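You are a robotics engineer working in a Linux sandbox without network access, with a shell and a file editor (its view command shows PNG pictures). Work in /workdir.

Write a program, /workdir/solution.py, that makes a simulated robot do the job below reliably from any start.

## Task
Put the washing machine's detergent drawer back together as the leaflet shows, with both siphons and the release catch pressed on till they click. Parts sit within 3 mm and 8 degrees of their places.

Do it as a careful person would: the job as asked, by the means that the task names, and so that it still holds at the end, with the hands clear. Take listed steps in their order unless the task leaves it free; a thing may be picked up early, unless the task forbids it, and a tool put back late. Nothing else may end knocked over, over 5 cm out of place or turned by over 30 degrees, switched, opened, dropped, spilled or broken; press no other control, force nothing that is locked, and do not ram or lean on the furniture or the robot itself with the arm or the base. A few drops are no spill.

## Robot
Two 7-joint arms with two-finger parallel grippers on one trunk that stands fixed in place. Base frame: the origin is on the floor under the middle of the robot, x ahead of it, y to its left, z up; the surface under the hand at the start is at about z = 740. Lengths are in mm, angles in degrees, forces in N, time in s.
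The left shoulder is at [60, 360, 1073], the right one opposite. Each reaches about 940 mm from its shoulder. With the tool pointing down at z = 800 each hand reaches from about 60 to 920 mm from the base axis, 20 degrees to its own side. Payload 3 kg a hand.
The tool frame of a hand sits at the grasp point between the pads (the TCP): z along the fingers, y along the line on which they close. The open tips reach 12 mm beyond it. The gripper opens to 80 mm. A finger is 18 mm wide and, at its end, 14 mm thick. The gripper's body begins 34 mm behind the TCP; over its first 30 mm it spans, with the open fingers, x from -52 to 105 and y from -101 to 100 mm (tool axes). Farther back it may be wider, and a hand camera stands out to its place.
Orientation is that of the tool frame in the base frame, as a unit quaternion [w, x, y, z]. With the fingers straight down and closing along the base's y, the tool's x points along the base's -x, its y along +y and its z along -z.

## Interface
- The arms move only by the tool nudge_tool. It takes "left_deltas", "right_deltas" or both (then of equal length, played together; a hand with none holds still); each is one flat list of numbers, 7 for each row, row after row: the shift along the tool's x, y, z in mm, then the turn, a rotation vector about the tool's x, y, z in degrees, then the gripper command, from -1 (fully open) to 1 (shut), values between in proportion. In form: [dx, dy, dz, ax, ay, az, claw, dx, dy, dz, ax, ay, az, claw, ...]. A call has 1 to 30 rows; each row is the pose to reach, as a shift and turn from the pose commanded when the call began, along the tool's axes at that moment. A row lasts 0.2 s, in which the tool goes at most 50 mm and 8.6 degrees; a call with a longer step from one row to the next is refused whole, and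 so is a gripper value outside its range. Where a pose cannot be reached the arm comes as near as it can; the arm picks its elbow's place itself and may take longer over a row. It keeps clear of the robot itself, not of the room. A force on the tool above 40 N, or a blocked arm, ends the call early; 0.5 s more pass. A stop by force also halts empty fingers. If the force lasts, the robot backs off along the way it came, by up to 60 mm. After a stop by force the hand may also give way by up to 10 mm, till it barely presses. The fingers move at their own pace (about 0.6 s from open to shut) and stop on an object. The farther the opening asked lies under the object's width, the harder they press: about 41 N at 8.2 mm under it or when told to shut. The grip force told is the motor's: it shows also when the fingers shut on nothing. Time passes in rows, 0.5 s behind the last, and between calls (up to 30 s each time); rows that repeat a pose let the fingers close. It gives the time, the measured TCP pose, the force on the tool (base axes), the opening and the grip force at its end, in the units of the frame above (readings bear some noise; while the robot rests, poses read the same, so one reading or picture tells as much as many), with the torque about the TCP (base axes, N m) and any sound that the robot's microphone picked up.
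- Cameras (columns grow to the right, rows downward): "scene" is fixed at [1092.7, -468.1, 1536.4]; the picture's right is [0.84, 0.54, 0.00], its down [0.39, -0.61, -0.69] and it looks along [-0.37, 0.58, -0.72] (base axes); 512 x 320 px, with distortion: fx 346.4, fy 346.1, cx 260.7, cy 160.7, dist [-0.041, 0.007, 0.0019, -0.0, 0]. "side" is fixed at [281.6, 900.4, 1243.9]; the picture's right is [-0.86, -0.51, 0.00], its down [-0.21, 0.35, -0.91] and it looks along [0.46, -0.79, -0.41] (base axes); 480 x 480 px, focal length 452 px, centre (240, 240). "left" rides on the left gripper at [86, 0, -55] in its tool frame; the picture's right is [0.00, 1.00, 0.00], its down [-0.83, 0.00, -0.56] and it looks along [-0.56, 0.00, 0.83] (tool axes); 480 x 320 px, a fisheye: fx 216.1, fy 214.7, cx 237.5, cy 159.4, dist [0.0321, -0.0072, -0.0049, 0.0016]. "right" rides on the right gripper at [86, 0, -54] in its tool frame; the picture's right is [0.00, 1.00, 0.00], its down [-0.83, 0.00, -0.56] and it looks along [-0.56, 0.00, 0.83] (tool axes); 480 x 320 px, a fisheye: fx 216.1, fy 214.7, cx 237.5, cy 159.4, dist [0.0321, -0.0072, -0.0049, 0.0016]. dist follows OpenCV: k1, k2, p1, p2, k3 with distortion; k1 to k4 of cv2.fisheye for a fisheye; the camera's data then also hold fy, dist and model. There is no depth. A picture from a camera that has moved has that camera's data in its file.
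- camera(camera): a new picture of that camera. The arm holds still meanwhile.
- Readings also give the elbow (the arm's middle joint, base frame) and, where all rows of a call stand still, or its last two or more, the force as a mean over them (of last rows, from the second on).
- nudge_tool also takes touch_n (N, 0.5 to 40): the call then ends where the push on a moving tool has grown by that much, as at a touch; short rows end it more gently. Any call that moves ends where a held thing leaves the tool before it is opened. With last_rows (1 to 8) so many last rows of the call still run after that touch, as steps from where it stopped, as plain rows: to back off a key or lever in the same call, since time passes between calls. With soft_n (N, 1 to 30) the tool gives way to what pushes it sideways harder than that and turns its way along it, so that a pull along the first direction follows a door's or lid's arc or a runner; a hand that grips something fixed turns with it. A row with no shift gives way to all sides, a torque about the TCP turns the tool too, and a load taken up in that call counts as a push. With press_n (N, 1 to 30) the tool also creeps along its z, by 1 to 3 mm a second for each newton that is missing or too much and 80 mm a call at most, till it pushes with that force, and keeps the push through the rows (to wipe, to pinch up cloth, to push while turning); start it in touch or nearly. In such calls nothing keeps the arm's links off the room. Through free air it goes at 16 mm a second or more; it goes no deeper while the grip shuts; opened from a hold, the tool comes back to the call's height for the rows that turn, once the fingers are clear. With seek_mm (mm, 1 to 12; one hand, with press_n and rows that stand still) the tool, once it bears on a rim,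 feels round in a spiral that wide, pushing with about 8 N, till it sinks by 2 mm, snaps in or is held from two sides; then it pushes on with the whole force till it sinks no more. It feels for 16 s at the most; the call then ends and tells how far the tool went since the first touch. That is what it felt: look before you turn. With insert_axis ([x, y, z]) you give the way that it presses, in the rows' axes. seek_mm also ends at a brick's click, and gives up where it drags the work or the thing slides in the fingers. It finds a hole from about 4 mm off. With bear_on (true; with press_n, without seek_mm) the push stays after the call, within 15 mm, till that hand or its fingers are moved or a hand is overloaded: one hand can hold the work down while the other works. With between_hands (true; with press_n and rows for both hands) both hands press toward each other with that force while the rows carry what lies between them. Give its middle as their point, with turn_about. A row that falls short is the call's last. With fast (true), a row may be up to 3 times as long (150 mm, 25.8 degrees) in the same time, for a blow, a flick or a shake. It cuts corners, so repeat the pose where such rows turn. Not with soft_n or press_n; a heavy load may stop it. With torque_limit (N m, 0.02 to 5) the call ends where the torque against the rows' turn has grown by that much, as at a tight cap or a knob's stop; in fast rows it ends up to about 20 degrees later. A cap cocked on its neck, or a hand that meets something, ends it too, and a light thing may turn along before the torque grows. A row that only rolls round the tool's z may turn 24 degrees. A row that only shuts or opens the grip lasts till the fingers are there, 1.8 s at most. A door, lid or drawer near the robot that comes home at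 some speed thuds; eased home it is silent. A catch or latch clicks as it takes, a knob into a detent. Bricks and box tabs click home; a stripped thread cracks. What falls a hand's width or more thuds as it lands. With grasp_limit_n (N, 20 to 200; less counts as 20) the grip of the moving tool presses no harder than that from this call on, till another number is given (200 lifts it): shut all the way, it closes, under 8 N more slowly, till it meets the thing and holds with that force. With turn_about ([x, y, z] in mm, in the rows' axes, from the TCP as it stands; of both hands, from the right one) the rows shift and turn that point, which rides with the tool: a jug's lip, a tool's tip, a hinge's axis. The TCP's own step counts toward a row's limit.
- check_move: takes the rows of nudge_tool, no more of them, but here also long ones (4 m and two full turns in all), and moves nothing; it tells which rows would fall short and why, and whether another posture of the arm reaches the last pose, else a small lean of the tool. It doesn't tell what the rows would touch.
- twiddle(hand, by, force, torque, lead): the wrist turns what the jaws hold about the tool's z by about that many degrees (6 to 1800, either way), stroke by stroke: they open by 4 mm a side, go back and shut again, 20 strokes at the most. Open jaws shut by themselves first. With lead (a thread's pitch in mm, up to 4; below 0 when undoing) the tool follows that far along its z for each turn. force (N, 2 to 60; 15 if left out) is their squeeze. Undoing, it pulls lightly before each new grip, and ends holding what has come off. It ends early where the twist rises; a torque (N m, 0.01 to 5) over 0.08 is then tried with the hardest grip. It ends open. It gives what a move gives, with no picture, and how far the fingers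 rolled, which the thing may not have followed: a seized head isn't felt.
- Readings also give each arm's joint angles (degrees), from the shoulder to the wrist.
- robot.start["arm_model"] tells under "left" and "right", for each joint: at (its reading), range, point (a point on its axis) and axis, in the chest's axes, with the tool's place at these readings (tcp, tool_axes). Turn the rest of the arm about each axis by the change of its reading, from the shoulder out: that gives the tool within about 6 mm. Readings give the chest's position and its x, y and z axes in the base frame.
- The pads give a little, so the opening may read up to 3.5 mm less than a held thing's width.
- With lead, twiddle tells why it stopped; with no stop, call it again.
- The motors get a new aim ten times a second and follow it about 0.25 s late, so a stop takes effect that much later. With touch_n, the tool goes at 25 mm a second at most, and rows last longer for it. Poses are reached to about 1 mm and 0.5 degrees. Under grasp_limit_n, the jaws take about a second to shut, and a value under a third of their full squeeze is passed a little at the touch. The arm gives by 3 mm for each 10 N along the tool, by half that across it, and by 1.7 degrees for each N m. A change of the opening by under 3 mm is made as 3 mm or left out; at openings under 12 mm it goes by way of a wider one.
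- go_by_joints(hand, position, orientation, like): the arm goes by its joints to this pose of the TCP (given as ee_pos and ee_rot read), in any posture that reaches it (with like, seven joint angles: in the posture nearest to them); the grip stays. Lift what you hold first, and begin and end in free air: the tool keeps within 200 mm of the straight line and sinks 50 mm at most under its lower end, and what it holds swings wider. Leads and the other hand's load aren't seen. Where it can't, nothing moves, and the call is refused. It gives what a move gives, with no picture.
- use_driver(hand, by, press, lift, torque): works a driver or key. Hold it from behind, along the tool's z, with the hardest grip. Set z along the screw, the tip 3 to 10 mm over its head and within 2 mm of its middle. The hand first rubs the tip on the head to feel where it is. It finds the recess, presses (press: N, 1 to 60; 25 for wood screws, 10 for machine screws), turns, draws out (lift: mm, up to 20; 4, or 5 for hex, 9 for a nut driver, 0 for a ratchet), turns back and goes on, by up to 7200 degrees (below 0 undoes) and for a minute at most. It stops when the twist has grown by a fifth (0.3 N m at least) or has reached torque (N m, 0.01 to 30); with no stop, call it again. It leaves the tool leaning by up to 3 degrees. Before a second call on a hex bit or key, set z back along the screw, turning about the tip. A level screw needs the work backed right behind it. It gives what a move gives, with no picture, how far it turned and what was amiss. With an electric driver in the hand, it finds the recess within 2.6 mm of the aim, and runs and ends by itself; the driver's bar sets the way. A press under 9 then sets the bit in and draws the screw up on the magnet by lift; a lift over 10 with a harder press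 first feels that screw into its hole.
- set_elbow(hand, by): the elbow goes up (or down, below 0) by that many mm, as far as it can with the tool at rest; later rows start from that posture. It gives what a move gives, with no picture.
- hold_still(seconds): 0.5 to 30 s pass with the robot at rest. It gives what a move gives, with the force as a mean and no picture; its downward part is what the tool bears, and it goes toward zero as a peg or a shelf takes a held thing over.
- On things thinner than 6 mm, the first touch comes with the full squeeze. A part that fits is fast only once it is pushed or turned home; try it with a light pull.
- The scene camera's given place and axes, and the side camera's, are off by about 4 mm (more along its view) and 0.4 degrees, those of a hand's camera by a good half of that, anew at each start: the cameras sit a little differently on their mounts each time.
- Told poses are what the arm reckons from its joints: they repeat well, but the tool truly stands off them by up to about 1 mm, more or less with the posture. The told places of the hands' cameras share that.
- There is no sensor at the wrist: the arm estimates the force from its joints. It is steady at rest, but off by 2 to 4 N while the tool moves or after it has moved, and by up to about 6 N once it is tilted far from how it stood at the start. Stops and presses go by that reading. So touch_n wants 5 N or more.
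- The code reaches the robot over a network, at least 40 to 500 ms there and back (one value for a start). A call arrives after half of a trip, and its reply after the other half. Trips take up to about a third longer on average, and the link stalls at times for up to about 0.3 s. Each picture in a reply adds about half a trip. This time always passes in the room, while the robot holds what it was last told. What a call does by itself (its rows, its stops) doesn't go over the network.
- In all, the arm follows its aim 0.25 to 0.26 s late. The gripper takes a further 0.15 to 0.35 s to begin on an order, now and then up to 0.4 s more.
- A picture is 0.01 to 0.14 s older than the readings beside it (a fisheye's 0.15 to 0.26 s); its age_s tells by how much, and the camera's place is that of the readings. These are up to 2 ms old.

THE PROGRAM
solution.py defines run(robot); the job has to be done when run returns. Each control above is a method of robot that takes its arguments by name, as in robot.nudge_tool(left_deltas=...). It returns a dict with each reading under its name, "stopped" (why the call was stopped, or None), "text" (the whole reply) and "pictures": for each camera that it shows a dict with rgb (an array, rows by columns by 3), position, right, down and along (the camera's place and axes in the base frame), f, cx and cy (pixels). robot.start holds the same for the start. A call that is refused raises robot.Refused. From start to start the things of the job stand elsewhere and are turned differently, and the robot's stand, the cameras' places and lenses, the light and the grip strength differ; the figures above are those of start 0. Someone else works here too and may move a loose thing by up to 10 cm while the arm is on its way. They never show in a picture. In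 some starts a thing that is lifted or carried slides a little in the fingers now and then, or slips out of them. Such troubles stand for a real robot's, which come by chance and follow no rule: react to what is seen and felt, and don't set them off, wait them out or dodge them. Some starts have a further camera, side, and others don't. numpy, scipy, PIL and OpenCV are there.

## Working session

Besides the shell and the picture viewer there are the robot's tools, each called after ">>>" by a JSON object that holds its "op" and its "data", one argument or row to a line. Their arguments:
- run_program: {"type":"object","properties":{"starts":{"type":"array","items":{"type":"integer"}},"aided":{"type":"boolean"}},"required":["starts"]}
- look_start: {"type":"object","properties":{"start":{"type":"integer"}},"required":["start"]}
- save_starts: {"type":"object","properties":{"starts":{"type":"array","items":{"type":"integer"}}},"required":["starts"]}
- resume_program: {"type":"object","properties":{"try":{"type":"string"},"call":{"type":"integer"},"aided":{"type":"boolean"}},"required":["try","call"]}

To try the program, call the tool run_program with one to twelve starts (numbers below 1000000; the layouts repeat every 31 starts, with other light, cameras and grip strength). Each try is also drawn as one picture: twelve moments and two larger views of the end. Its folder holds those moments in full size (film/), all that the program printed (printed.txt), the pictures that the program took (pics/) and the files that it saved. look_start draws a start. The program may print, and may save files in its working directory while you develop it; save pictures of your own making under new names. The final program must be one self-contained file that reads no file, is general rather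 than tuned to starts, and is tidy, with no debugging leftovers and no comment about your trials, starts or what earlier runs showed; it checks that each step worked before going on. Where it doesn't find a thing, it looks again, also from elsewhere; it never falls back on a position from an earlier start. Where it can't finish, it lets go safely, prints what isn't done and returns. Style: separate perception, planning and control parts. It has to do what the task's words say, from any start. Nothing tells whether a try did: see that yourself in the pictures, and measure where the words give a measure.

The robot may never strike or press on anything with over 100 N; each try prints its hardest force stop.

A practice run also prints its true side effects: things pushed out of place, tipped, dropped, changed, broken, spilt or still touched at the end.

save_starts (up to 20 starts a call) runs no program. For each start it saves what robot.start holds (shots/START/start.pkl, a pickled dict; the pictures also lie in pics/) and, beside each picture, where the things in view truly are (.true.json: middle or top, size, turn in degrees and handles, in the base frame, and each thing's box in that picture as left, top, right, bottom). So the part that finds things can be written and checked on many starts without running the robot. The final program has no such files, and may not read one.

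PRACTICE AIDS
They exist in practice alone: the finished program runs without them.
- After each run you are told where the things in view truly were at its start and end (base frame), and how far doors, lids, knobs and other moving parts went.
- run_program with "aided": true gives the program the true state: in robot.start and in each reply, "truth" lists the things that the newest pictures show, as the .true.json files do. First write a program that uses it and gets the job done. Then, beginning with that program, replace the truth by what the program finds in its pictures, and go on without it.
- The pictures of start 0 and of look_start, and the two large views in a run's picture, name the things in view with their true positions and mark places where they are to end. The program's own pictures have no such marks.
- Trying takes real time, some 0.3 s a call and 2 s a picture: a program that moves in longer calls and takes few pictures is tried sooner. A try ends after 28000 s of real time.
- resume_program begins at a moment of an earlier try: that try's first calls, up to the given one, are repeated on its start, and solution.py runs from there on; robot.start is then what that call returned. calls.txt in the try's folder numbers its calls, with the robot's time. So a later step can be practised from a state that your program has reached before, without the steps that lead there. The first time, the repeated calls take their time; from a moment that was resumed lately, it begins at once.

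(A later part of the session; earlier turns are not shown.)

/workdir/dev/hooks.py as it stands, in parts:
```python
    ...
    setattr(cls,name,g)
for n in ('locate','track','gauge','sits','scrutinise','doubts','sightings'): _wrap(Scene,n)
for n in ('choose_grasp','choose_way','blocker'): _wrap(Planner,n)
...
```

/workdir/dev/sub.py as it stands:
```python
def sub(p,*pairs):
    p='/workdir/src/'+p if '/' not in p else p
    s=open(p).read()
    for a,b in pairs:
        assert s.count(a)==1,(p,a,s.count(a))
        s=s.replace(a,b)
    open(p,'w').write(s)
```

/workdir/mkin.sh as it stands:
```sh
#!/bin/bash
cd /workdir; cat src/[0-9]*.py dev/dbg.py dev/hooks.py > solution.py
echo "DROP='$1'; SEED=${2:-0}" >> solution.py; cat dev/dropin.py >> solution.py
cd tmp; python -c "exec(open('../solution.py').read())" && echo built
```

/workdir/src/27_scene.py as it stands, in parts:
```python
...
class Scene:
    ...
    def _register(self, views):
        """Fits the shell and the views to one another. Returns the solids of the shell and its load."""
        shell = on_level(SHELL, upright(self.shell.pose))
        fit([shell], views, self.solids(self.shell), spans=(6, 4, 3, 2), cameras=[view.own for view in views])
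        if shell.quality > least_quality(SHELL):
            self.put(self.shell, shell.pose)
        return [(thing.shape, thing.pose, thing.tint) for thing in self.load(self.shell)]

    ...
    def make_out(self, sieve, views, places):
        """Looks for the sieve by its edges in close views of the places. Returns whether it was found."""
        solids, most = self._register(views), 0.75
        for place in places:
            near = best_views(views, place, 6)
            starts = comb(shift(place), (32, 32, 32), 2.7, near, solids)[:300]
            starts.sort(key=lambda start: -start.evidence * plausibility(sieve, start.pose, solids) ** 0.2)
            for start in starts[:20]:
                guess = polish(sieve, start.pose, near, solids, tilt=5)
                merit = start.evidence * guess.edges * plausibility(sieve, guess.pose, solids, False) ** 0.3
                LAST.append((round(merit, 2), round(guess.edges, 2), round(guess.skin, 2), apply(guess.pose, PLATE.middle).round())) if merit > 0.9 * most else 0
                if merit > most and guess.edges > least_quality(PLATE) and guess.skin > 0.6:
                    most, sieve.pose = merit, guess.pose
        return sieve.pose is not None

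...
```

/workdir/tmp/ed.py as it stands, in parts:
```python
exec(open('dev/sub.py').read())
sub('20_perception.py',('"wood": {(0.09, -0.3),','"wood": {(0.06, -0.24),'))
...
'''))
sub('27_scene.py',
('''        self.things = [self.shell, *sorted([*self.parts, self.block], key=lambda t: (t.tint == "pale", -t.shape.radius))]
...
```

```bash
cd /workdir && sed -n '/def choose_grasp/,/def worth_moving/p' src/40_planner.py | head -150; grep -n "def " src/40_planner.py
```

```text
    def choose_grasp(self, thing):
        """The hold with which a thing gets to its place most easily, the twin of its pose that the hold refers to,
        and the hand's skew. None if it can't be taken."""
        grasps, options, easiest, best = thing.grasps, {hand: [] for hand in HANDS}, np.inf, (np.inf, None)
        for (penalty, *skew), hand in itertools.product(self.SKEWS, HANDS):
            if penalty == 0 or penalty + 2 < easiest:
                costs, twins = self.efforts(thing, hand, thing.pose, skew)
                options[hand].append((costs + penalty, twins))
                easiest = min(easiest, costs.min() + penalty)
        for hand in sorted(HANDS, key=lambda hand: self.remoteness(hand, thing.middle)):
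            costs, twins = map(np.array, zip(*options[hand]))
            which, costs = costs.argmin(0), costs.min(0) + grasps.costs
            free = np.flatnonzero(costs < best[0])
            if len(free):
                way = self._onward(thing, hand, grasps.tools[free], grasps.widths[free], costs[free], thing.middle)
                if way.cost < best[0]:
                    k = free[way.index]
                    pose = thing.pose @ thing.twins[twins[which[k], k]]
                    skew = skewing(pose @ grasps.tools[[k]], *self.SKEWS[which[k]][1:])[0]
                    best = way.cost, (Hold(hand, thing, inverse(grasps.tools[k]), grasps.widths[k]), pose, skew)
        return best[1]

    def blocker(self, thing):
        """A neighbour that can be taken, and without which the thing could be. None if there is none."""
        scene = self.scene
        distances = {other: np.linalg.norm(other.middle - thing.middle) for other in (*scene.parts, scene.shell)
                     if other not in (thing, *scene.seated) and other.pose is not None}
        for other in sorted(distances, key=lambda other: (other is scene.shell, distances[other])):
            if distances[other] < other.shape.radius + 180 and not scene.rests_on(thing, other):
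                self.ignored = scene.load(other)
                freed, self.ignored = self.choose_grasp(thing), []
                if freed and self.choose_grasp(other):
                    return other
        return None

    def opening(self, hold, tool, skew):
        """The widest opening of up to 14 mm a side with which the fingers get around the thing."""
        widths = np.minimum(span(hold.width, skew) + np.array([17, 10, 5, 0]), WIDEST - 2 * PLAY)
        gaps = hand_blocks(np.array([tool] * len(widths)), widths).gaps(self.obstacles())[:, :FINGER_BOXES]
        return widths[((gaps > 3).all(1) | (widths == widths[-1])).argmax()] + 2 * PLAY

    def choose_way(self, hold, aside=False):
        """Where a held thing goes next; aside keeps to the table."""
        origin = self.rig.tool(hold.hand)[:3, 3]
        tools, widths = inverse(hold.grasp)[None], np.array([hold.width])
        way = self._onward(hold.thing, hold.hand, tools, widths, np.zeros(1), origin, aside)
        if way.pose is None:
            raise Setback(f"there is no place for the {hold.thing.name}")
        return way

    def retreat(self, hand, length):
        """The pose to which the empty hand backs off with most room: upward, along its fingers, or in between."""
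        tool, obstacles = self.rig.tool(hand), self.obstacles()
        ways = unit([Z, Z - tool[:3, 2], -tool[:3, 2], -tool[:3, 2] - 0.25 * Z])
        paths = np.array([[shift(share * length * way) @ tool for share in (0.1, 0.2, 0.4, 0.7, 1)] for way in ways])
        shape = gripper(self.rig.asked[hand])
        rooms = [shape.blocks(path).gaps(obstacles, 2.5).min(1).clip(max=2.5).sum() for path in paths]
        return paths[np.argmax(rooms - 0.2 * np.arange(len(ways))), -1]

    def viewpoints(self, hand, points, distances, elevations, rolls, solids):
        """Tool poses from which the hand's camera looks at the points, its eyes there, and a cost for each."""
        target, tools, eyes, costs = points.mean(0), [], [], []
        other = self.rig.limbs(opposite(hand))
        solids = [*solids, *other]
        for distance, elevation, roll, azimuth in itertools.product(distances, elevations, rolls, range(0, 360, 15)):
            bearing = turn(Z, azimuth) @ turn(X, -90 - elevation) @ turn(Z, 180 + roll)
            camera = shift(target) @ bearing @ shift(0, 0, -distance)
            tools.append(camera @ inverse(self.rig.cameras[hand].told))
            eyes.append(camera[:3, 3])
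            costs.append(distance / 100 + 6 * (1 - unhidden(points, eyes[-1], solids, 0).mean()))
        tools = np.array(tools)
        costs = np.array(costs) + 0.5 * slant(tools, WIDEST - 2 * PLAY)
        free = np.isfinite(costs)
        obstacles = Blocks.join([self.obstacles(), as_blocks(other)])
        costs[free] += 0.5 * self.strain(hand, tools[free], WIDEST - 2 * PLAY, obstacles, room=25)
        return tools, np.array(eyes), costs

    def _straight(self, hand, start, end, bow):
        """Tool poses and postures along a line that bows toward the shoulder, with the wrist kept from winding up."""
        arm = self.rig.arms[hand]
        first, last = self.rig.joints(hand), arm.solve(end[None])[0][0]
        by_joints = np.array([start, *arm.forward(np.linspace(first, last, 24)), end])
        winding = np.unwrap(heading(by_joints[:, :3, 1].T), period=360)
        spin, way = winding[-1] - winding[0], end[:3, 3] - start[:3, 3]
        lean = Rotation.from_matrix((turn(Z, -spin) @ end @ inverse(start))[:3, :3]).as_rotvec(degrees=True)
        shares = np.linspace(0, 1, 2 + int(max(np.linalg.norm(way) / 15, (abs(spin) + np.linalg.norm(lean)) / 5)))
        path = np.array([turn(Z, share * spin) @ turn(lean, share) @ start for share in shares])
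        path[:, :3, 3] = start[:3, 3] + shares[:, None] * way
        path[:, :2, 3] += bow * np.sin(np.pi * shares)[:, None] * unit(arm.shoulder[:2] - path[:, :2, 3].mean(0))
        joints, reached = arm.solve(path, first + shares[:, None] * (last - first), margin=2, relaxed=False)
        return path, joints, reached.all()

    def _swing(self, hand, start, end, goal):
        """Tool poses and postures on the way by the joints from start to end, whence the goal is reached at ease."""
        arm = self.rig.arms[hand]
        seeds = [self.rig.joints(hand), arm.solve(goal[None])[0][0]]
        ends, reached = arm.solve(np.array([start, end]), seeds, margin=2, relaxed=False)
        if apart(start, self.rig.tool(hand))[0] < 1:
            ends[0], reached[0] = seeds[0], True
        joints = np.linspace(*ends, 2 + int(np.ptp(ends, axis=0).max() / 3))
        return arm.forward(joints), joints, reached.all()

    def routes(self, hand, goal, opening, hold=None):
        """Clear ways to the goal that lead up, across and down, the best first.

        Each is given as the tool poses on the way across and, if the arm goes by its joints, the last posture."""
        arm, start, heavy = self.rig.arms[hand], self.rig.tool(hand), hold and hold.thing is self.scene.shell
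        things = self.obstacles(*(self.scene.load(hold.thing) if hold else []))
        other = as_blocks(self.rig.limbs(opposite(hand)))
        hand_shape = gripper(max(self.rig.opening(hand), opening))

        def load(path):
            return as_blocks([(hand_shape, path), *([(hold.thing.shape, path @ hold.grasp)] if hold else [])])
        distance, angle = apart(start, goal)
        near = distance < 150 and angle < 50 and arm.discomfort(self.rig.joints(hand)[None]) < 12
        bows = (0, 100, -100) if heavy else (0, None, 100) if near else (None, 0, 100, -100, 200)
        for bow, level in itertools.product(bows, min(start[2, 3], goal[2, 3]) + self.LEVELS):
            first, last = (raised(pose, max(0, level - pose[2, 3])) for pose in (start, goal))
            if bow is None:
                path, joints, reached = self._swing(hand, first, last, goal)
            else:
                path, joints, reached = self._straight(hand, first, last, bow)
            moving, links = load(path), as_blocks(arm.solids(joints))
            if not reached or moving.lowest().min() < TABLE + (4 if heavy else 45 if bow is None else 20):
                continue
            if moving.gaps(things).min() < 40 if bow is None else not keeps_off(moving, things, 20):
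                continue
            whole = np.concatenate([np.linspace(start, first, 8), path, np.linspace(last, goal, 8)])
            if (keeps_off(load(whole), other, 25, 0) and keeps_off(links, things, LINK_GAP)
                    and keeps_off(links, other, 10, -10)):
                yield [first, *path[1:-1], last], joints[-1] if bow is None else None
21:def slant(tools, widths):
30:def skewing(tools, offset, lean, slew):
37:def span(width, skew):
42:def lowest(costs, count):
47:def cheapest(bounds, extra, slack=0.3, batch=120):
60:def keeps_off(moving, fixed, margin, least=5.0):
79:    def __init__(self, rig, scene):
88:    def obstacles(self, *without):
94:    def remoteness(self, hand, points):
99:    def strain(self, hand, tools, widths, obstacles, room=0.0):
117:    def efforts(self, thing, hand, pose, skew=(0, 0, 0)):
133:    def shell_places(self):
139:        def outline(share):
158:    def worth_moving_shell(self):
161:    def spots(self, part, hand, origin):
178:    def relays(self, part, hand, origin):
203:    def _handover(self, part, hand, tools, widths, costs):
211:        def passage(tool, width):
235:    def _topple(self, part, hand, tools, widths, costs, origin):
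249:    def _onward(self, thing, hand, tools, widths, costs, origin, aside=False):
253:        def best_of(poses, remaining, weight=1, home=False):
268:        def dearer_than(extra):
278:    def choose_grasp(self, thing):
300:    def blocker(self, thing):
313:    def opening(self, hold, tool, skew):
319:    def choose_way(self, hold, aside=False):
328:    def retreat(self, hand, length):
337:    def viewpoints(self, hand, points, distances, elevations, rolls, solids):
355:    def _straight(self, hand, start, end, bow):
370:    def _swing(self, hand, start, end, goal):
380:    def routes(self, hand, goal, opening, hold=None):
389:        def load(path):
```

```bash
cd /workdir && sed -n 1,132p src/40_planner.py
```

```text
@dataclass
class Hold:
    """A thing in a hand: grasp is its pose in the tool's frame; with no chances left to pass it on, it is put aside."""
    hand: str
    thing: Thing
    grasp: np.ndarray
    width: float
    chances: int = 2


@dataclass
class Way:
    """Where a thing goes next with one of some grasps: home to its seat, into a taker's hold, or onto the table."""
    cost: float = np.inf
    index: int = None
    pose: np.ndarray = None
    home: bool = False
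    taker: Hold = None


def slant(tools, widths):
    """The cost of each tool pose's tilt; infinite where the hand would touch the table."""
    tilt = np.degrees(np.arccos(np.clip(-tools[:, 2, 2], -1, 1)))
    free = tilt < 75
    widths = np.broadcast_to(widths, len(tools))
    free[free] = (hand_blocks(tools[free], widths[free]).lowest() > TABLE + HAND_GAPS).all(1)
    return np.where(free, (tilt / 30) ** 2, np.inf)


def skewing(tools, offset, lean, slew):
    """How each tool stands off its pose, in its own frame: along its x, turned about its x and about the vertical."""
    skews = np.tile(shift(offset, 0, 0), (len(tools), 1, 1))
    skews[:, :3, :3] = Rotation.from_rotvec(lean * X + slew * tools[:, 2, :3], degrees=True).as_matrix()
    return skews


def span(width, skew):
    """How far apart the fingers have to be around a pinch of that width if they stand askew to it."""
    return (width + 20 * np.hypot(skew[..., 0, 1], skew[..., 2, 1])) / skew[..., 1, 1]


def lowest(costs, count):
    """The indices of the lowest finite costs."""
    return np.argsort(costs)[:min(count, np.isfinite(costs).sum())]


def cheapest(bounds, extra, slack=0.3, batch=120):
    """The least of bounds + extra(indices) and its index; extra is asked only where the bounds leave hope."""
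    order = lowest(bounds, 25 * batch)
    best = np.inf, None
    for start in range(0, len(order), batch):
        chunk = order[start:start + batch]
        if bounds[chunk[0]] + slack >= best[0]:
            break
        costs = bounds[chunk] + extra(chunk)
        best = min(best, (costs.min(), chunk[costs.argmin()]), key=lambda pair: pair[0])
    return best


def keeps_off(moving, fixed, margin, least=5.0):
    """Whether boxes on their way stay margin away from the fixed ones, or about as far as at the way's ends."""
    gaps = moving.gaps(fixed).min(1)
    return gaps.min() >= np.clip(min(gaps[0], gaps[-1]) - 2, least, margin)


class Planner:
    """Chooses grasps, places, viewpoints and routes that the arms can reach without touching anything."""
    RELAY, HANDOVER, TOPPLE = 5.0, 20.0, 45.0
    MEETINGS = np.array([shift(560, 0, 950) @ turn(Z, yaw) @ turn(X, roll) @ turn(Y, -pitch) @ DOWN
                         for yaw, roll, pitch in itertools.product((-30, 0, 30), (-20, 0, 20), (0, 30, 60))])
    LEVELS = np.array([0, 5, 25, 50, 75, 100, 130, 160, 200, 250])
    # Where no grasp is easy, the hand may stand off one: its fingers turn the part as they close.
    # Each row is a cost and the arguments of skewing.
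    SKEWS = sorted((2 * abs(offset) + 0.6 * abs(lean) + 0.4 * abs(slew), offset, lean, slew)
                   for offset in (0, -4, 4) for lean in (0, -12, 12, -22, 22)
                   for slew in (0, -12, 12, -24, 24, -36, 36) if lean * slew == 0)
    PARKING = {"left": shift(400, 430, 1040) @ DOWN, "right": shift(400, -430, 1040) @ DOWN}

    def __init__(self, rig, scene):
        self.rig, self.scene = rig, scene
        self.parked = {}
        for hand, pose in self.PARKING.items():
            arm = rig.arms[hand]
            self.parked[hand] = as_blocks([(gripper(WIDEST), pose), (gripper(WIDEST), raised(pose, -140)),
                                           *arm.solids(arm.solve(pose[None])[0][0])])
        self.shunned, self.ignored = {hand: [] for hand in HANDS}, []

    def obstacles(self, *without):
        """The things on the table, and a wall a little beyond either of its sides."""
        walls = [(WALL, shift(0, edge + np.sign(edge) * (115 + WALL.size[1] / 2), 0))
                 for edge in (self.scene.low[1], self.scene.high[1])]
        return as_blocks([*self.scene.solids(*without, *self.ignored), *walls])

    def remoteness(self, hand, points):
        """The cost of working at points with an upright tool."""
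        distance = np.linalg.norm(points[..., :2] - self.rig.arms[hand].shoulder[:2], axis=-1)
        return (np.maximum(distance - 660, 0) / 50) ** 2 + (np.maximum(420 - distance, 0) / 50) ** 2

    def strain(self, hand, tools, widths, obstacles, room=0.0):
        """The cost of each tool pose for crowding and for the arm's posture; infinite where it can't be taken."""
        arm, costs = self.rig.arms[hand], np.full(len(tools), np.inf)
        gaps = hand_blocks(tools, widths).gaps(obstacles) - HAND_GAPS - room
        index = np.flatnonzero(gaps.min(1) > 0)
        if len(index):
            joints, reached = arm.solve(tools[index])
            links = as_blocks(arm.solids(joints))
            reached &= np.minimum(links.gaps(obstacles), links.lowest() - TABLE).min(1) > LINK_GAP
            whole = Blocks.join([links, gripper(WIDEST).blocks(tools[index])])
            reached &= whole.gaps(self.parked[opposite(hand)]).min(1) > 35
            crowding = 1.5 * np.exp(-gaps[index] / HAND_GAPS).max(1)
            costs[index] = np.where(reached, arm.discomfort(joints) + crowding, np.inf)
        for pose in self.shunned[hand]:
            near = np.linalg.norm(tools[:, :2, 3] - pose[:2, 3], axis=1) < 30
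            costs += 6 * (near & (np.linalg.norm(tools[:, :3, :3] - pose[:3, :3], axis=(1, 2)) < 0.6))
        return costs

    def efforts(self, thing, hand, pose, skew=(0, 0, 0)):
        """The cost of each of a thing's grasps, from above, at pose, and the twin of that pose which gives it."""
        grasps, obstacles = thing.grasps, self.obstacles(thing)
        tools = (pose @ np.array(thing.twins)[:, None] @ grasps.tools).reshape(-1, 4, 4)
        skews = skewing(tools, *skew)
        tools, widths = tools @ skews, span(np.tile(grasps.widths, thing.fold), skews)
        costs = np.where(widths <= WIDEST - 2 * PLAY, slant(tools, widths), np.inf)
        for height in (0, 10, 22):
            free = np.flatnonzero(np.isfinite(costs))
            gaps = hand_blocks(raised(tools[free], height), widths[free]).gaps(thing.shape.blocks(pose), 2)
            costs[free[gaps.min(1) < 0.5]] = np.inf
        free = np.isfinite(costs)
        costs[free] += self.strain(hand, tools[free], widths[free], obstacles)
        costs = costs.reshape(thing.fold, -1)
        return costs.min(0), costs.argmin(0)
```

```bash
cd /workdir && cat tmp/t93.txt; grep -n "HAND_GAPS *=" -B1 -A2 src/*.py
```

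```text
n5 103s | 20: [2.92 0.55 0.88] (1, 0) | 126: [0]  | 61: [0.79 0.3  0.67] (21, 14) grasp ('right', np.int64(32))
n7 106s | 26: [2.23 0.48 0.93] (1, 1) | 37: [1.38 0.35 0.91] (1, 2) | 108: [0]  grasp ('right', np.int64(32))
n10 112s | 7: [2.15 0.46 0.92] (1, 0) | 140: [0]  | 158: [0]  grasp ('right', np.int64(32))
n19 111s | 25: [1.63 0.5  0.9 ] (1, -1) | 209: [0]  | 120: [0.82 0.28 0.71] (160, -19) grasp ('left', np.int64(32))
n27 113s | 34: [1.65 0.39 0.91] (2, 1) | 25: [1.98 0.47 0.91] (1, 0) | 25: [1.47 0.4  0.91] (3, 0) grasp ('right', np.int64(32))
n30 125s | 131: [0]  | 168: [0]  | 20: [1.38 0.37 0.92] (1, 2) grasp ('left', np.int64(32))
n34 105s | 23: [0.98 0.3  0.9 ] (5, -5) | 152: [0.82 0.27 0.4 ]  | 224: [0.74 0.23 0.53]  grasp ('left', np.int64(32))
n36 104s | 17: [1.39 0.45 0.87] (1, -1) | 107: [0]  | 43: [1.38 0.43 0.86] (2, 1) grasp ('right', np.int64(32))
n40 82s | 26: [1.51 0.44 0.93] (2, -1) | 119: [0.77 0.34 0.93] (122, 51) | 135: [0]  grasp ('right', np.int64(32))
0 118s | 12: [1.55 0.43 0.92] (1, 1) | 158: [0]  | 204: [0]  grasp ('right', np.int64(57))
10 112s | 23: [1.37 0.41 0.85] (2, -2) | 57: [0.72 0.29 0.83]  | 175: [0]  grasp None
19 95s | 4: [1.59 0.47 0.8 ] (1, 2) | 176: [0.78 0.29 0.66] (196, 23) | 47: [1.27 0.34 0.88] (19, 9) grasp ('left', np.int64(32))
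27 101s | 83: [0.75 0.28 0.73]  | 26: [1.16 0.37 0.85] (1, 1) | 97: [0.73 0.25 0.81]  grasp ('left', np.int64(4))
30 103s | 123: [0]  | 15: [1.11 0.4  0.92] (1, 0) | 84: [0]  grasp ('left', np.int64(32))
35 100s | 19: [1.67 0.32 0.88] (20, 6) | 119: [0]  | 194: [1.05 0.26 0.81]  grasp ('right', np.int64(32))
37 97s | 217: [0]  | 212: [0]  | 8: [0.94 0.33 0.87] (3, 0) grasp ('left', np.int64(32))
7 113s | 14: [2.14 0.42 0.76] (2, 2) | 150: [0.93 0.32 0.69] (160, 4) | 71: [0]  grasp ('left', np.int64(32))
33 88s | 3: [1.94 0.44 0.92] (1, 1) | 70: [0]  | 249: [0]  grasp ('left', np.int64(4))
306 127s | 21: [1.2  0.5  0.94] (2, -1) | 141: [0.85 0.3  0.65] (155, 6) | 153: [1.08 0.38 0.11]  grasp ('left', np.int64(57))
src/30_kinematics.py-4-
src/30_kinematics.py:5:HAND_GAPS = np.array([1.2] * FINGER_BOXES + [3.5] * 5 + [8.0] * 2)
src/30_kinematics.py-6-LINK_GAP = 15.0
src/30_kinematics.py-7-
```

```bash
cd /workdir && python - <<'P'
exec(open('dev/sub.py').read())
sub('27_scene.py',('self._register(views), 0.75','self._register(views), 0.85'),('guess.skin > 0.6:','guess.skin > 0.7:'))
P
sed -i "s/'doubts','sightings')/'doubts','sightings','traces','make_out')/" dev/hooks.py && ./mkin.sh sieve 7
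```

```text
built
```

>>> {"op": "run_program", "data": {
  "starts": [0,1,5,7,10,19,27,30,33,35,37,40],
  "aided": true
}}

```text
start 0: the program ran to its end; ended at 3176 s after 1160 calls; force stops 0; side effects: soap sieve on the floor; picture: runs/030_start0/film.png
truly, at the start (base frame, mm): detergent drawer shell middle [635.0, 102.0, 760.0], turned 53.0 degrees; liquid gate middle [793.0, -187.0, 774.0], turned -87.0 degrees; fluff sieve middle [797.0, -256.0, 774.0], turned -87.0 degrees; tab basket middle [735.0, -95.0, 767.0], turned -4.0 degrees; siphon cover middle [852.0, 434.0, 750.0], turned 12.0 degrees; front panel middle [660.0, 330.0, 773.0], turned -123.0 degrees; blue siphon middle [873.0, 58.0, 749.0], turned -135.0 degrees; green siphon middle [670.0, -240.0, 749.0], turned 70.0 degrees; release catch middle [658.0, -181.0, 751.0], turned -128.0 degrees; slotted block middle [795.0, -221.0, 750.0], turned -87.0 degrees
truly, at the end (base frame, mm): detergent drawer shell middle [517.0, -4.0, 760.0], turned 68.0 degrees; liquid gate middle [793.0, -187.0, 774.0], turned -87.0 degrees; fluff sieve middle [300.0, 69.0, 5.0], turned 106.0 degrees; tab basket middle [735.0, -95.0, 767.0], turned -4.0 degrees; siphon cover middle [509.0, -25.0, 784.0], turned 68.0 degrees; front panel middle [660.0, 330.0, 773.0], turned -123.0 degrees; blue siphon middle [873.0, 58.0, 749.0], turned -135.0 degrees; green siphon middle [670.0, -240.0, 749.0], turned 70.0 degrees; release catch middle [658.0, -181.0, 751.0], turned -128.0 degrees
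Not fitted: sieve. The last setback: the sieve is not to be seen.

start 1: the program ran to its end; ended at 3218 s after 1278 calls; force stops 0; side effects: none; picture: runs/030_start1/film.png
truly, at the start (base frame, mm): detergent drawer shell middle [540.0, -203.0, 760.0], turned -79.0 degrees; liquid gate middle [817.0, -219.0, 774.0], turned -79.0 degrees; fluff sieve middle [830.0, -288.0, 774.0], turned -79.0 degrees; tab basket middle [583.0, -527.0, 767.0], turned 99.0 degrees; siphon cover middle [793.0, 231.0, 750.0], turned 173.0 degrees; front panel middle [512.0, 266.0, 773.0], turned 71.0 degrees; blue siphon middle [643.0, 171.0, 749.0], turned -166.0 degrees; green siphon middle [764.0, 107.0, 749.0], turned 77.0 degrees; release catch middle [725.0, -166.0, 751.0], turned -122.0 degrees
truly, at the end (base frame, mm): detergent drawer shell middle [499.0, -115.0, 760.0], turned -79.0 degrees; liquid gate middle [817.0, -219.0, 774.0], turned -79.0 degrees; fluff sieve middle [533.0, -34.0, 749.0], turned -79.0 degrees; tab basket middle [583.0, -527.0, 767.0], turned 99.0 degrees; siphon cover middle [495.0, -93.0, 784.0], turned 101.0 degrees; front panel middle [512.0, 266.0, 773.0], turned 71.0 degrees; blue siphon middle [643.0, 171.0, 749.0], turned -166.0 degrees; green siphon middle [764.0, 107.0, 749.0], turned 77.0 degrees; release catch middle [725.0, -166.0, 751.0], turned -122.0 degrees
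Not fitted: sieve. The last setback: no hand can take the sieve.

start 5: the program ran to its end; ended at 444 s after 209 calls; force stops 0; side effects: none; picture: runs/030_start5/film.png
truly, at the start (base frame, mm): detergent drawer shell middle [613.0, 23.0, 760.0], turned -15.0 degrees; liquid gate middle [818.0, -261.0, 774.0], turned -82.0 degrees; fluff sieve middle [827.0, -331.0, 774.0], turned -82.0 degrees; tab basket middle [727.0, -178.0, 767.0], turned -59.0 degrees; siphon cover middle [710.0, 234.0, 750.0], turned 163.0 degrees; front panel middle [579.0, 390.0, 773.0], turned -20.0 degrees; blue siphon middle [828.0, 88.0, 749.0], turned 151.0 degrees; green siphon middle [871.0, -116.0, 749.0], turned -18.0 degrees; release catch middle [814.0, -181.0, 751.0], turned -48.0 degrees; slotted block middle [823.0, -296.0, 750.0], turned -82.0 degrees
truly, at the end (base frame, mm): detergent drawer shell middle [536.0, 4.0, 760.0], turned -45.0 degrees; liquid gate middle [818.0, -261.0, 774.0], turned -82.0 degrees; fluff sieve middle [635.0, -26.0, 773.0], turned 135.0 degrees; tab basket middle [727.0, -178.0, 767.0], turned -59.0 degrees; siphon cover middle [520.0, 20.0, 784.0], turned 135.0 degrees; front panel middle [579.0, 390.0, 773.0], turned -20.0 degrees; blue siphon middle [828.0, 88.0, 749.0], turned 151.0 degrees; green siphon middle [871.0, -116.0, 749.0], turned -18.0 degrees; release catch middle [814.0, -181.0, 751.0], turned -48.0 degrees
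The drawer is put together.

start 7: the program ran to its end; ended at 815 s after 320 calls; force stops 0; side effects: none; picture: runs/030_start7/film.png
truly, at the start (base frame, mm): detergent drawer shell middle [605.0, 23.0, 760.0], turned 145.0 degrees; liquid gate middle [781.0, -328.0, 774.0], turned -78.0 degrees; fluff sieve middle [795.0, -397.0, 774.0], turned -78.0 degrees; tab basket middle [593.0, -284.0, 767.0], turned -61.0 degrees; siphon cover middle [731.0, 408.0, 750.0], turned 110.0 degrees; front panel middle [539.0, 310.0, 773.0], turned 51.0 degrees; blue siphon middle [793.0, 125.0, 749.0], turned 166.0 degrees; green siphon middle [903.0, -418.0, 749.0], turned -124.0 degrees; release catch middle [867.0, -40.0, 751.0], turned 46.0 degrees; slotted block middle [788.0, -363.0, 750.0], turned -78.0 degrees; drawer leaflet middle [1037.0, -154.0, 873.0], turned -81.0 degrees
truly, at the end (base frame, mm): detergent drawer shell middle [526.0, 58.0, 760.0], turned 175.0 degrees; liquid gate middle [781.0, -328.0, 774.0], turned -78.0 degrees; fluff sieve middle [432.0, 17.0, 772.0], turned -5.0 degrees; tab basket middle [593.0, -284.0, 767.0], turned -61.0 degrees; siphon cover middle [549.0, 57.0, 784.0], turned -5.0 degrees; front panel middle [539.0, 310.0, 773.0], turned 51.0 degrees; blue siphon middle [793.0, 125.0, 749.0], turned 166.0 degrees; green siphon middle [903.0, -418.0, 749.0], turned -124.0 degrees; release catch middle [867.0, -40.0, 751.0], turned 46.0 degrees
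The drawer is put together.

start 10: the program ran to its end; ended at 501 s after 212 calls; force stops 0; side effects: none; picture: runs/030_start10/film.png
truly, at the start (base frame, mm): detergent drawer shell middle [676.0, -80.0, 760.0], turned -116.0 degrees; liquid gate middle [714.0, -276.0, 774.0], turned -98.0 degrees; fluff sieve middle [704.0, -345.0, 774.0], turned -98.0 degrees; tab basket middle [697.0, -511.0, 767.0], turned -120.0 degrees; siphon cover middle [800.0, 409.0, 750.0], turned 23.0 degrees; front panel middle [532.0, 224.0, 773.0], turned 147.0 degrees; blue siphon middle [765.0, 193.0, 749.0], turned -115.0 degrees; green siphon middle [729.0, -420.0, 749.0], turned -47.0 degrees; release catch middle [791.0, -337.0, 751.0], turned -106.0 degrees; slotted block middle [709.0, -310.0, 750.0], turned -98.0 degrees
truly, at the end (base frame, mm): detergent drawer shell middle [563.0, -96.0, 760.0], turned -116.0 degrees; liquid gate middle [714.0, -275.0, 774.0], turned -97.0 degrees; fluff sieve middle [566.0, -199.0, 773.0], turned 64.0 degrees; tab basket middle [697.0, -511.0, 767.0], turned -120.0 degrees; siphon cover middle [573.0, -74.0, 784.0], turned 64.0 degrees; front panel middle [532.0, 224.0, 773.0], turned 147.0 degrees; blue siphon middle [765.0, 193.0, 749.0], turned -115.0 degrees; green siphon middle [729.0, -420.0, 749.0], turned -47.0 degrees; release catch middle [791.0, -337.0, 751.0], turned -106.0 degrees; slotted block middle [708.0, -310.0, 750.0], turned -96.0 degrees
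The drawer is put together.

start 19: the program ran to its end; ended at 2291 s after 917 calls; force stops 0; side effects: none; picture: runs/030_start19/film.png
truly, at the start (base frame, mm): detergent drawer shell middle [603.0, 53.0, 760.0], turned 170.0 degrees; liquid gate middle [710.0, -209.0, 774.0], turned -83.0 degrees; fluff sieve middle [718.0, -279.0, 774.0], turned -83.0 degrees; tab basket middle [803.0, -65.0, 767.0], turned -157.0 degrees; siphon cover middle [866.0, 378.0, 750.0], turned -6.0 degrees; front panel middle [553.0, 480.0, 773.0], turned 77.0 degrees; blue siphon middle [804.0, 236.0, 749.0], turned -80.0 degrees; green siphon middle [641.0, -74.0, 749.0], turned 147.0 degrees; release catch middle [721.0, -410.0, 751.0], turned 154.0 degrees; slotted block middle [714.0, -244.0, 750.0], turned -83.0 degrees
truly, at the end (base frame, mm): detergent drawer shell middle [554.0, 80.0, 760.0], turned -145.0 degrees; liquid gate middle [710.0, -209.0, 774.0], turned -83.0 degrees; fluff sieve middle [640.0, 79.0, 749.0], turned 35.0 degrees; tab basket middle [803.0, -65.0, 767.0], turned -157.0 degrees; siphon cover middle [573.0, 93.0, 784.0], turned -145.0 degrees; front panel middle [553.0, 480.0, 773.0], turned 77.0 degrees; blue siphon middle [804.0, 236.0, 749.0], turned -80.0 degrees; green siphon middle [641.0, -74.0, 749.0], turned 147.0 degrees; release catch middle [721.0, -410.0, 751.0], turned 154.0 degrees
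Not fitted: sieve. The last setback: no hand can take the sieve.

start 27: the program ran to its end; ended at 2978 s after 1161 calls; force stops 0; side effects: soap sieve does not stay where it was left; picture: runs/030_start27/film.png
truly, at the start (base frame, mm): detergent drawer shell middle [581.0, -17.0, 760.0], turned 169.0 degrees; liquid gate middle [865.0, -309.0, 774.0], turned -126.0 degrees; fluff sieve middle [824.0, -365.0, 774.0], turned -126.0 degrees; tab basket middle [859.0, -560.0, 767.0], turned 159.0 degrees; siphon cover middle [860.0, 380.0, 750.0], turned 117.0 degrees; front panel middle [557.0, 322.0, 773.0], turned 106.0 degrees; blue siphon middle [642.0, 242.0, 749.0], turned -88.0 degrees; green siphon middle [821.0, -115.0, 749.0], turned 141.0 degrees; release catch middle [626.0, -286.0, 751.0], turned -39.0 degrees
truly, at the end (base frame, mm): detergent drawer shell middle [541.0, -34.0, 760.0], turned -100.0 degrees; liquid gate middle [865.0, -309.0, 774.0], turned -126.0 degrees; fluff sieve middle [-195.0, -127.0, 48.0], turned 135.0 degrees; tab basket middle [859.0, -560.0, 767.0], turned 159.0 degrees; siphon cover middle [545.0, -11.0, 784.0], turned -100.0 degrees; front panel middle [557.0, 322.0, 773.0], turned 106.0 degrees; blue siphon middle [642.0, 242.0, 749.0], turned -88.0 degrees; green siphon middle [821.0, -115.0, 749.0], turned 141.0 degrees; release catch middle [626.0, -286.0, 751.0], turned -39.0 degrees
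Not fitted: sieve. The last setback: the sieve is not to be seen.

start 30: the program ran to its end; ended at 3252 s after 1207 calls; force stops 0; side effects: none; picture: runs/030_start30/film.png
truly, at the start (base frame, mm): detergent drawer shell middle [657.0, 15.0, 760.0], turned 13.0 degrees; liquid gate middle [812.0, -159.0, 774.0], turned -114.0 degrees; fluff sieve middle [783.0, -222.0, 774.0], turned -114.0 degrees; tab basket middle [817.0, -420.0, 767.0], turned 150.0 degrees; siphon cover middle [539.0, 378.0, 750.0], turned 109.0 degrees; front panel middle [698.0, 364.0, 773.0], turned 5.0 degrees; blue siphon middle [535.0, 165.0, 749.0], turned 118.0 degrees; green siphon middle [658.0, -297.0, 749.0], turned -37.0 degrees; release catch middle [709.0, -231.0, 751.0], turned 107.0 degrees; slotted block middle [797.0, -190.0, 750.0], turned -114.0 degrees
truly, at the end (base frame, mm): detergent drawer shell middle [534.0, -61.0, 760.0], turned 13.0 degrees; liquid gate middle [812.0, -159.0, 774.0], turned -114.0 degrees; fluff sieve middle [544.0, -9.0, 749.0], turned 12.0 degrees; tab basket middle [817.0, -420.0, 767.0], turned 150.0 degrees; siphon cover middle [512.0, -67.0, 784.0], turned 13.0 degrees; front panel middle [698.0, 364.0, 773.0], turned 5.0 degrees; blue siphon middle [535.0, 165.0, 749.0], turned 118.0 degrees; green siphon middle [658.0, -297.0, 749.0], turned -37.0 degrees; release catch middle [709.0, -231.0, 751.0], turned 107.0 degrees
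Not fitted: sieve. The last setback: no hand can take the sieve.

start 33: the program ran to its end; ended at 662 s after 279 calls; force stops 0; side effects: none; picture: runs/030_start33/film.png
truly, at the start (base frame, mm): detergent drawer shell middle [740.0, 71.0, 760.0], turned 170.0 degrees; liquid gate middle [803.0, -88.0, 774.0], turned -81.0 degrees; fluff sieve middle [814.0, -157.0, 774.0], turned -81.0 degrees; tab basket middle [650.0, -374.0, 767.0], turned -113.0 degrees; siphon cover middle [756.0, 360.0, 750.0], turned -99.0 degrees; front panel middle [529.0, 434.0, 773.0], turned -105.0 degrees; blue siphon middle [873.0, 255.0, 749.0], turned 58.0 degrees; green siphon middle [609.0, -195.0, 749.0], turned 61.0 degrees; release catch middle [540.0, -15.0, 751.0], turned 79.0 degrees; slotted block middle [808.0, -123.0, 750.0], turned -81.0 degrees
truly, at the end (base frame, mm): detergent drawer shell middle [506.0, 161.0, 760.0], turned -174.0 degrees; liquid gate middle [803.0, -88.0, 774.0], turned -80.0 degrees; fluff sieve middle [420.0, 104.0, 773.0], turned -174.0 degrees; tab basket middle [650.0, -374.0, 767.0], turned -113.0 degrees; siphon cover middle [528.0, 163.0, 784.0], turned -175.0 degrees; front panel middle [529.0, 434.0, 773.0], turned -105.0 degrees; blue siphon middle [873.0, 255.0, 749.0], turned 58.0 degrees; green siphon middle [609.0, -195.0, 749.0], turned 61.0 degrees; release catch middle [540.0, -15.0, 751.0], turned 79.0 degrees
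The drawer is put together.

start 35: the program ran to its end; ended at 3762 s after 1444 calls; force stops 0; side effects: none; picture: runs/030_start35/film.png
truly, at the start (base frame, mm): detergent drawer shell middle [633.0, 205.0, 760.0], turned 47.0 degrees; liquid gate middle [737.0, -111.0, 774.0], turned -113.0 degrees; fluff sieve middle [709.0, -176.0, 774.0], turned -113.0 degrees; tab basket middle [637.0, -11.0, 767.0], turned -117.0 degrees; siphon cover middle [842.0, 338.0, 750.0], turned 82.0 degrees; front panel middle [611.0, 539.0, 773.0], turned -62.0 degrees; blue siphon middle [695.0, 449.0, 749.0], turned -152.0 degrees; green siphon middle [785.0, 18.0, 749.0], turned -21.0 degrees; release catch middle [829.0, -58.0, 751.0], turned 67.0 degrees
truly, at the end (base frame, mm): detergent drawer shell middle [460.0, 54.0, 760.0], turned 92.0 degrees; liquid gate middle [737.0, -111.0, 774.0], turned -113.0 degrees; fluff sieve middle [511.0, -17.0, 749.0], turned -88.0 degrees; tab basket middle [637.0, -11.0, 767.0], turned -117.0 degrees; siphon cover middle [460.0, 30.0, 784.0], turned 92.0 degrees; front panel middle [611.0, 539.0, 773.0], turned -62.0 degrees; blue siphon middle [695.0, 449.0, 749.0], turned -152.0 degrees; green siphon middle [785.0, 18.0, 749.0], turned -21.0 degrees; release catch middle [829.0, -58.0, 751.0], turned 67.0 degrees
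Not fitted: sieve. The last setback: no hand can take the sieve.

start 37: the program ran to its end; ended at 3493 s after 1382 calls; force stops 0; side effects: none; picture: runs/030_start37/film.png
truly, at the start (base frame, mm): detergent drawer shell middle [733.0, 9.0, 760.0], turned -89.0 degrees; liquid gate middle [851.0, -228.0, 774.0], turned -124.0 degrees; fluff sieve middle [812.0, -286.0, 774.0], turned -124.0 degrees; tab basket middle [726.0, -477.0, 767.0], turned -8.0 degrees; siphon cover middle [801.0, 248.0, 750.0], turned -175.0 degrees; front panel middle [553.0, 341.0, 773.0], turned 75.0 degrees; blue siphon middle [869.0, 65.0, 749.0], turned 155.0 degrees; green siphon middle [563.0, -59.0, 749.0], turned 119.0 degrees; release catch middle [672.0, -246.0, 751.0], turned -43.0 degrees
truly, at the end (base frame, mm): detergent drawer shell middle [525.0, 62.0, 760.0], turned -164.0 degrees; liquid gate middle [851.0, -228.0, 774.0], turned -124.0 degrees; fluff sieve middle [501.0, 4.0, 749.0], turned -165.0 degrees; tab basket middle [726.0, -477.0, 767.0], turned -8.0 degrees; siphon cover middle [547.0, 68.0, 784.0], turned -164.0 degrees; front panel middle [553.0, 341.0, 773.0], turned 75.0 degrees; blue siphon middle [869.0, 65.0, 749.0], turned 155.0 degrees; green siphon middle [563.0, -59.0, 749.0], turned 119.0 degrees; release catch middle [672.0, -246.0, 751.0], turned -43.0 degrees
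Not fitted: sieve. The last setback: no hand can take the sieve.

start 40: the program ran to its end; ended at 3528 s after 1362 calls; force stops 0; side effects: none; picture: runs/030_start40/film.png
truly, at the start (base frame, mm): detergent drawer shell middle [696.0, 2.0, 760.0], turned 171.0 degrees; liquid gate middle [823.0, -169.0, 774.0], turned -126.0 degrees; fluff sieve middle [781.0, -225.0, 774.0], turned -126.0 degrees; tab basket middle [692.0, -341.0, 767.0], turned -64.0 degrees; siphon cover middle [807.0, 326.0, 750.0], turned 65.0 degrees; front panel middle [811.0, 160.0, 773.0], turned 96.0 degrees; blue siphon middle [680.0, 240.0, 749.0], turned -43.0 degrees; green siphon middle [864.0, 11.0, 749.0], turned -53.0 degrees; release catch middle [642.0, -144.0, 751.0], turned 92.0 degrees; slotted block middle [802.0, -197.0, 750.0], turned -126.0 degrees
truly, at the end (base frame, mm): detergent drawer shell middle [525.0, 22.0, 760.0], turned -159.0 degrees; liquid gate middle [823.0, -169.0, 774.0], turned -126.0 degrees; fluff sieve middle [502.0, -40.0, 749.0], turned -159.0 degrees; tab basket middle [692.0, -341.0, 767.0], turned -64.0 degrees; siphon cover middle [546.0, 30.0, 784.0], turned 21.0 degrees; front panel middle [811.0, 160.0, 773.0], turned 96.0 degrees; blue siphon middle [680.0, 240.0, 749.0], turned -43.0 degrees; green siphon middle [864.0, 11.0, 749.0], turned -53.0 degrees; release catch middle [642.0, -144.0, 751.0], turned 92.0 degrees
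Not fitted: sieve. The last setback: no hand can take the sieve.
```

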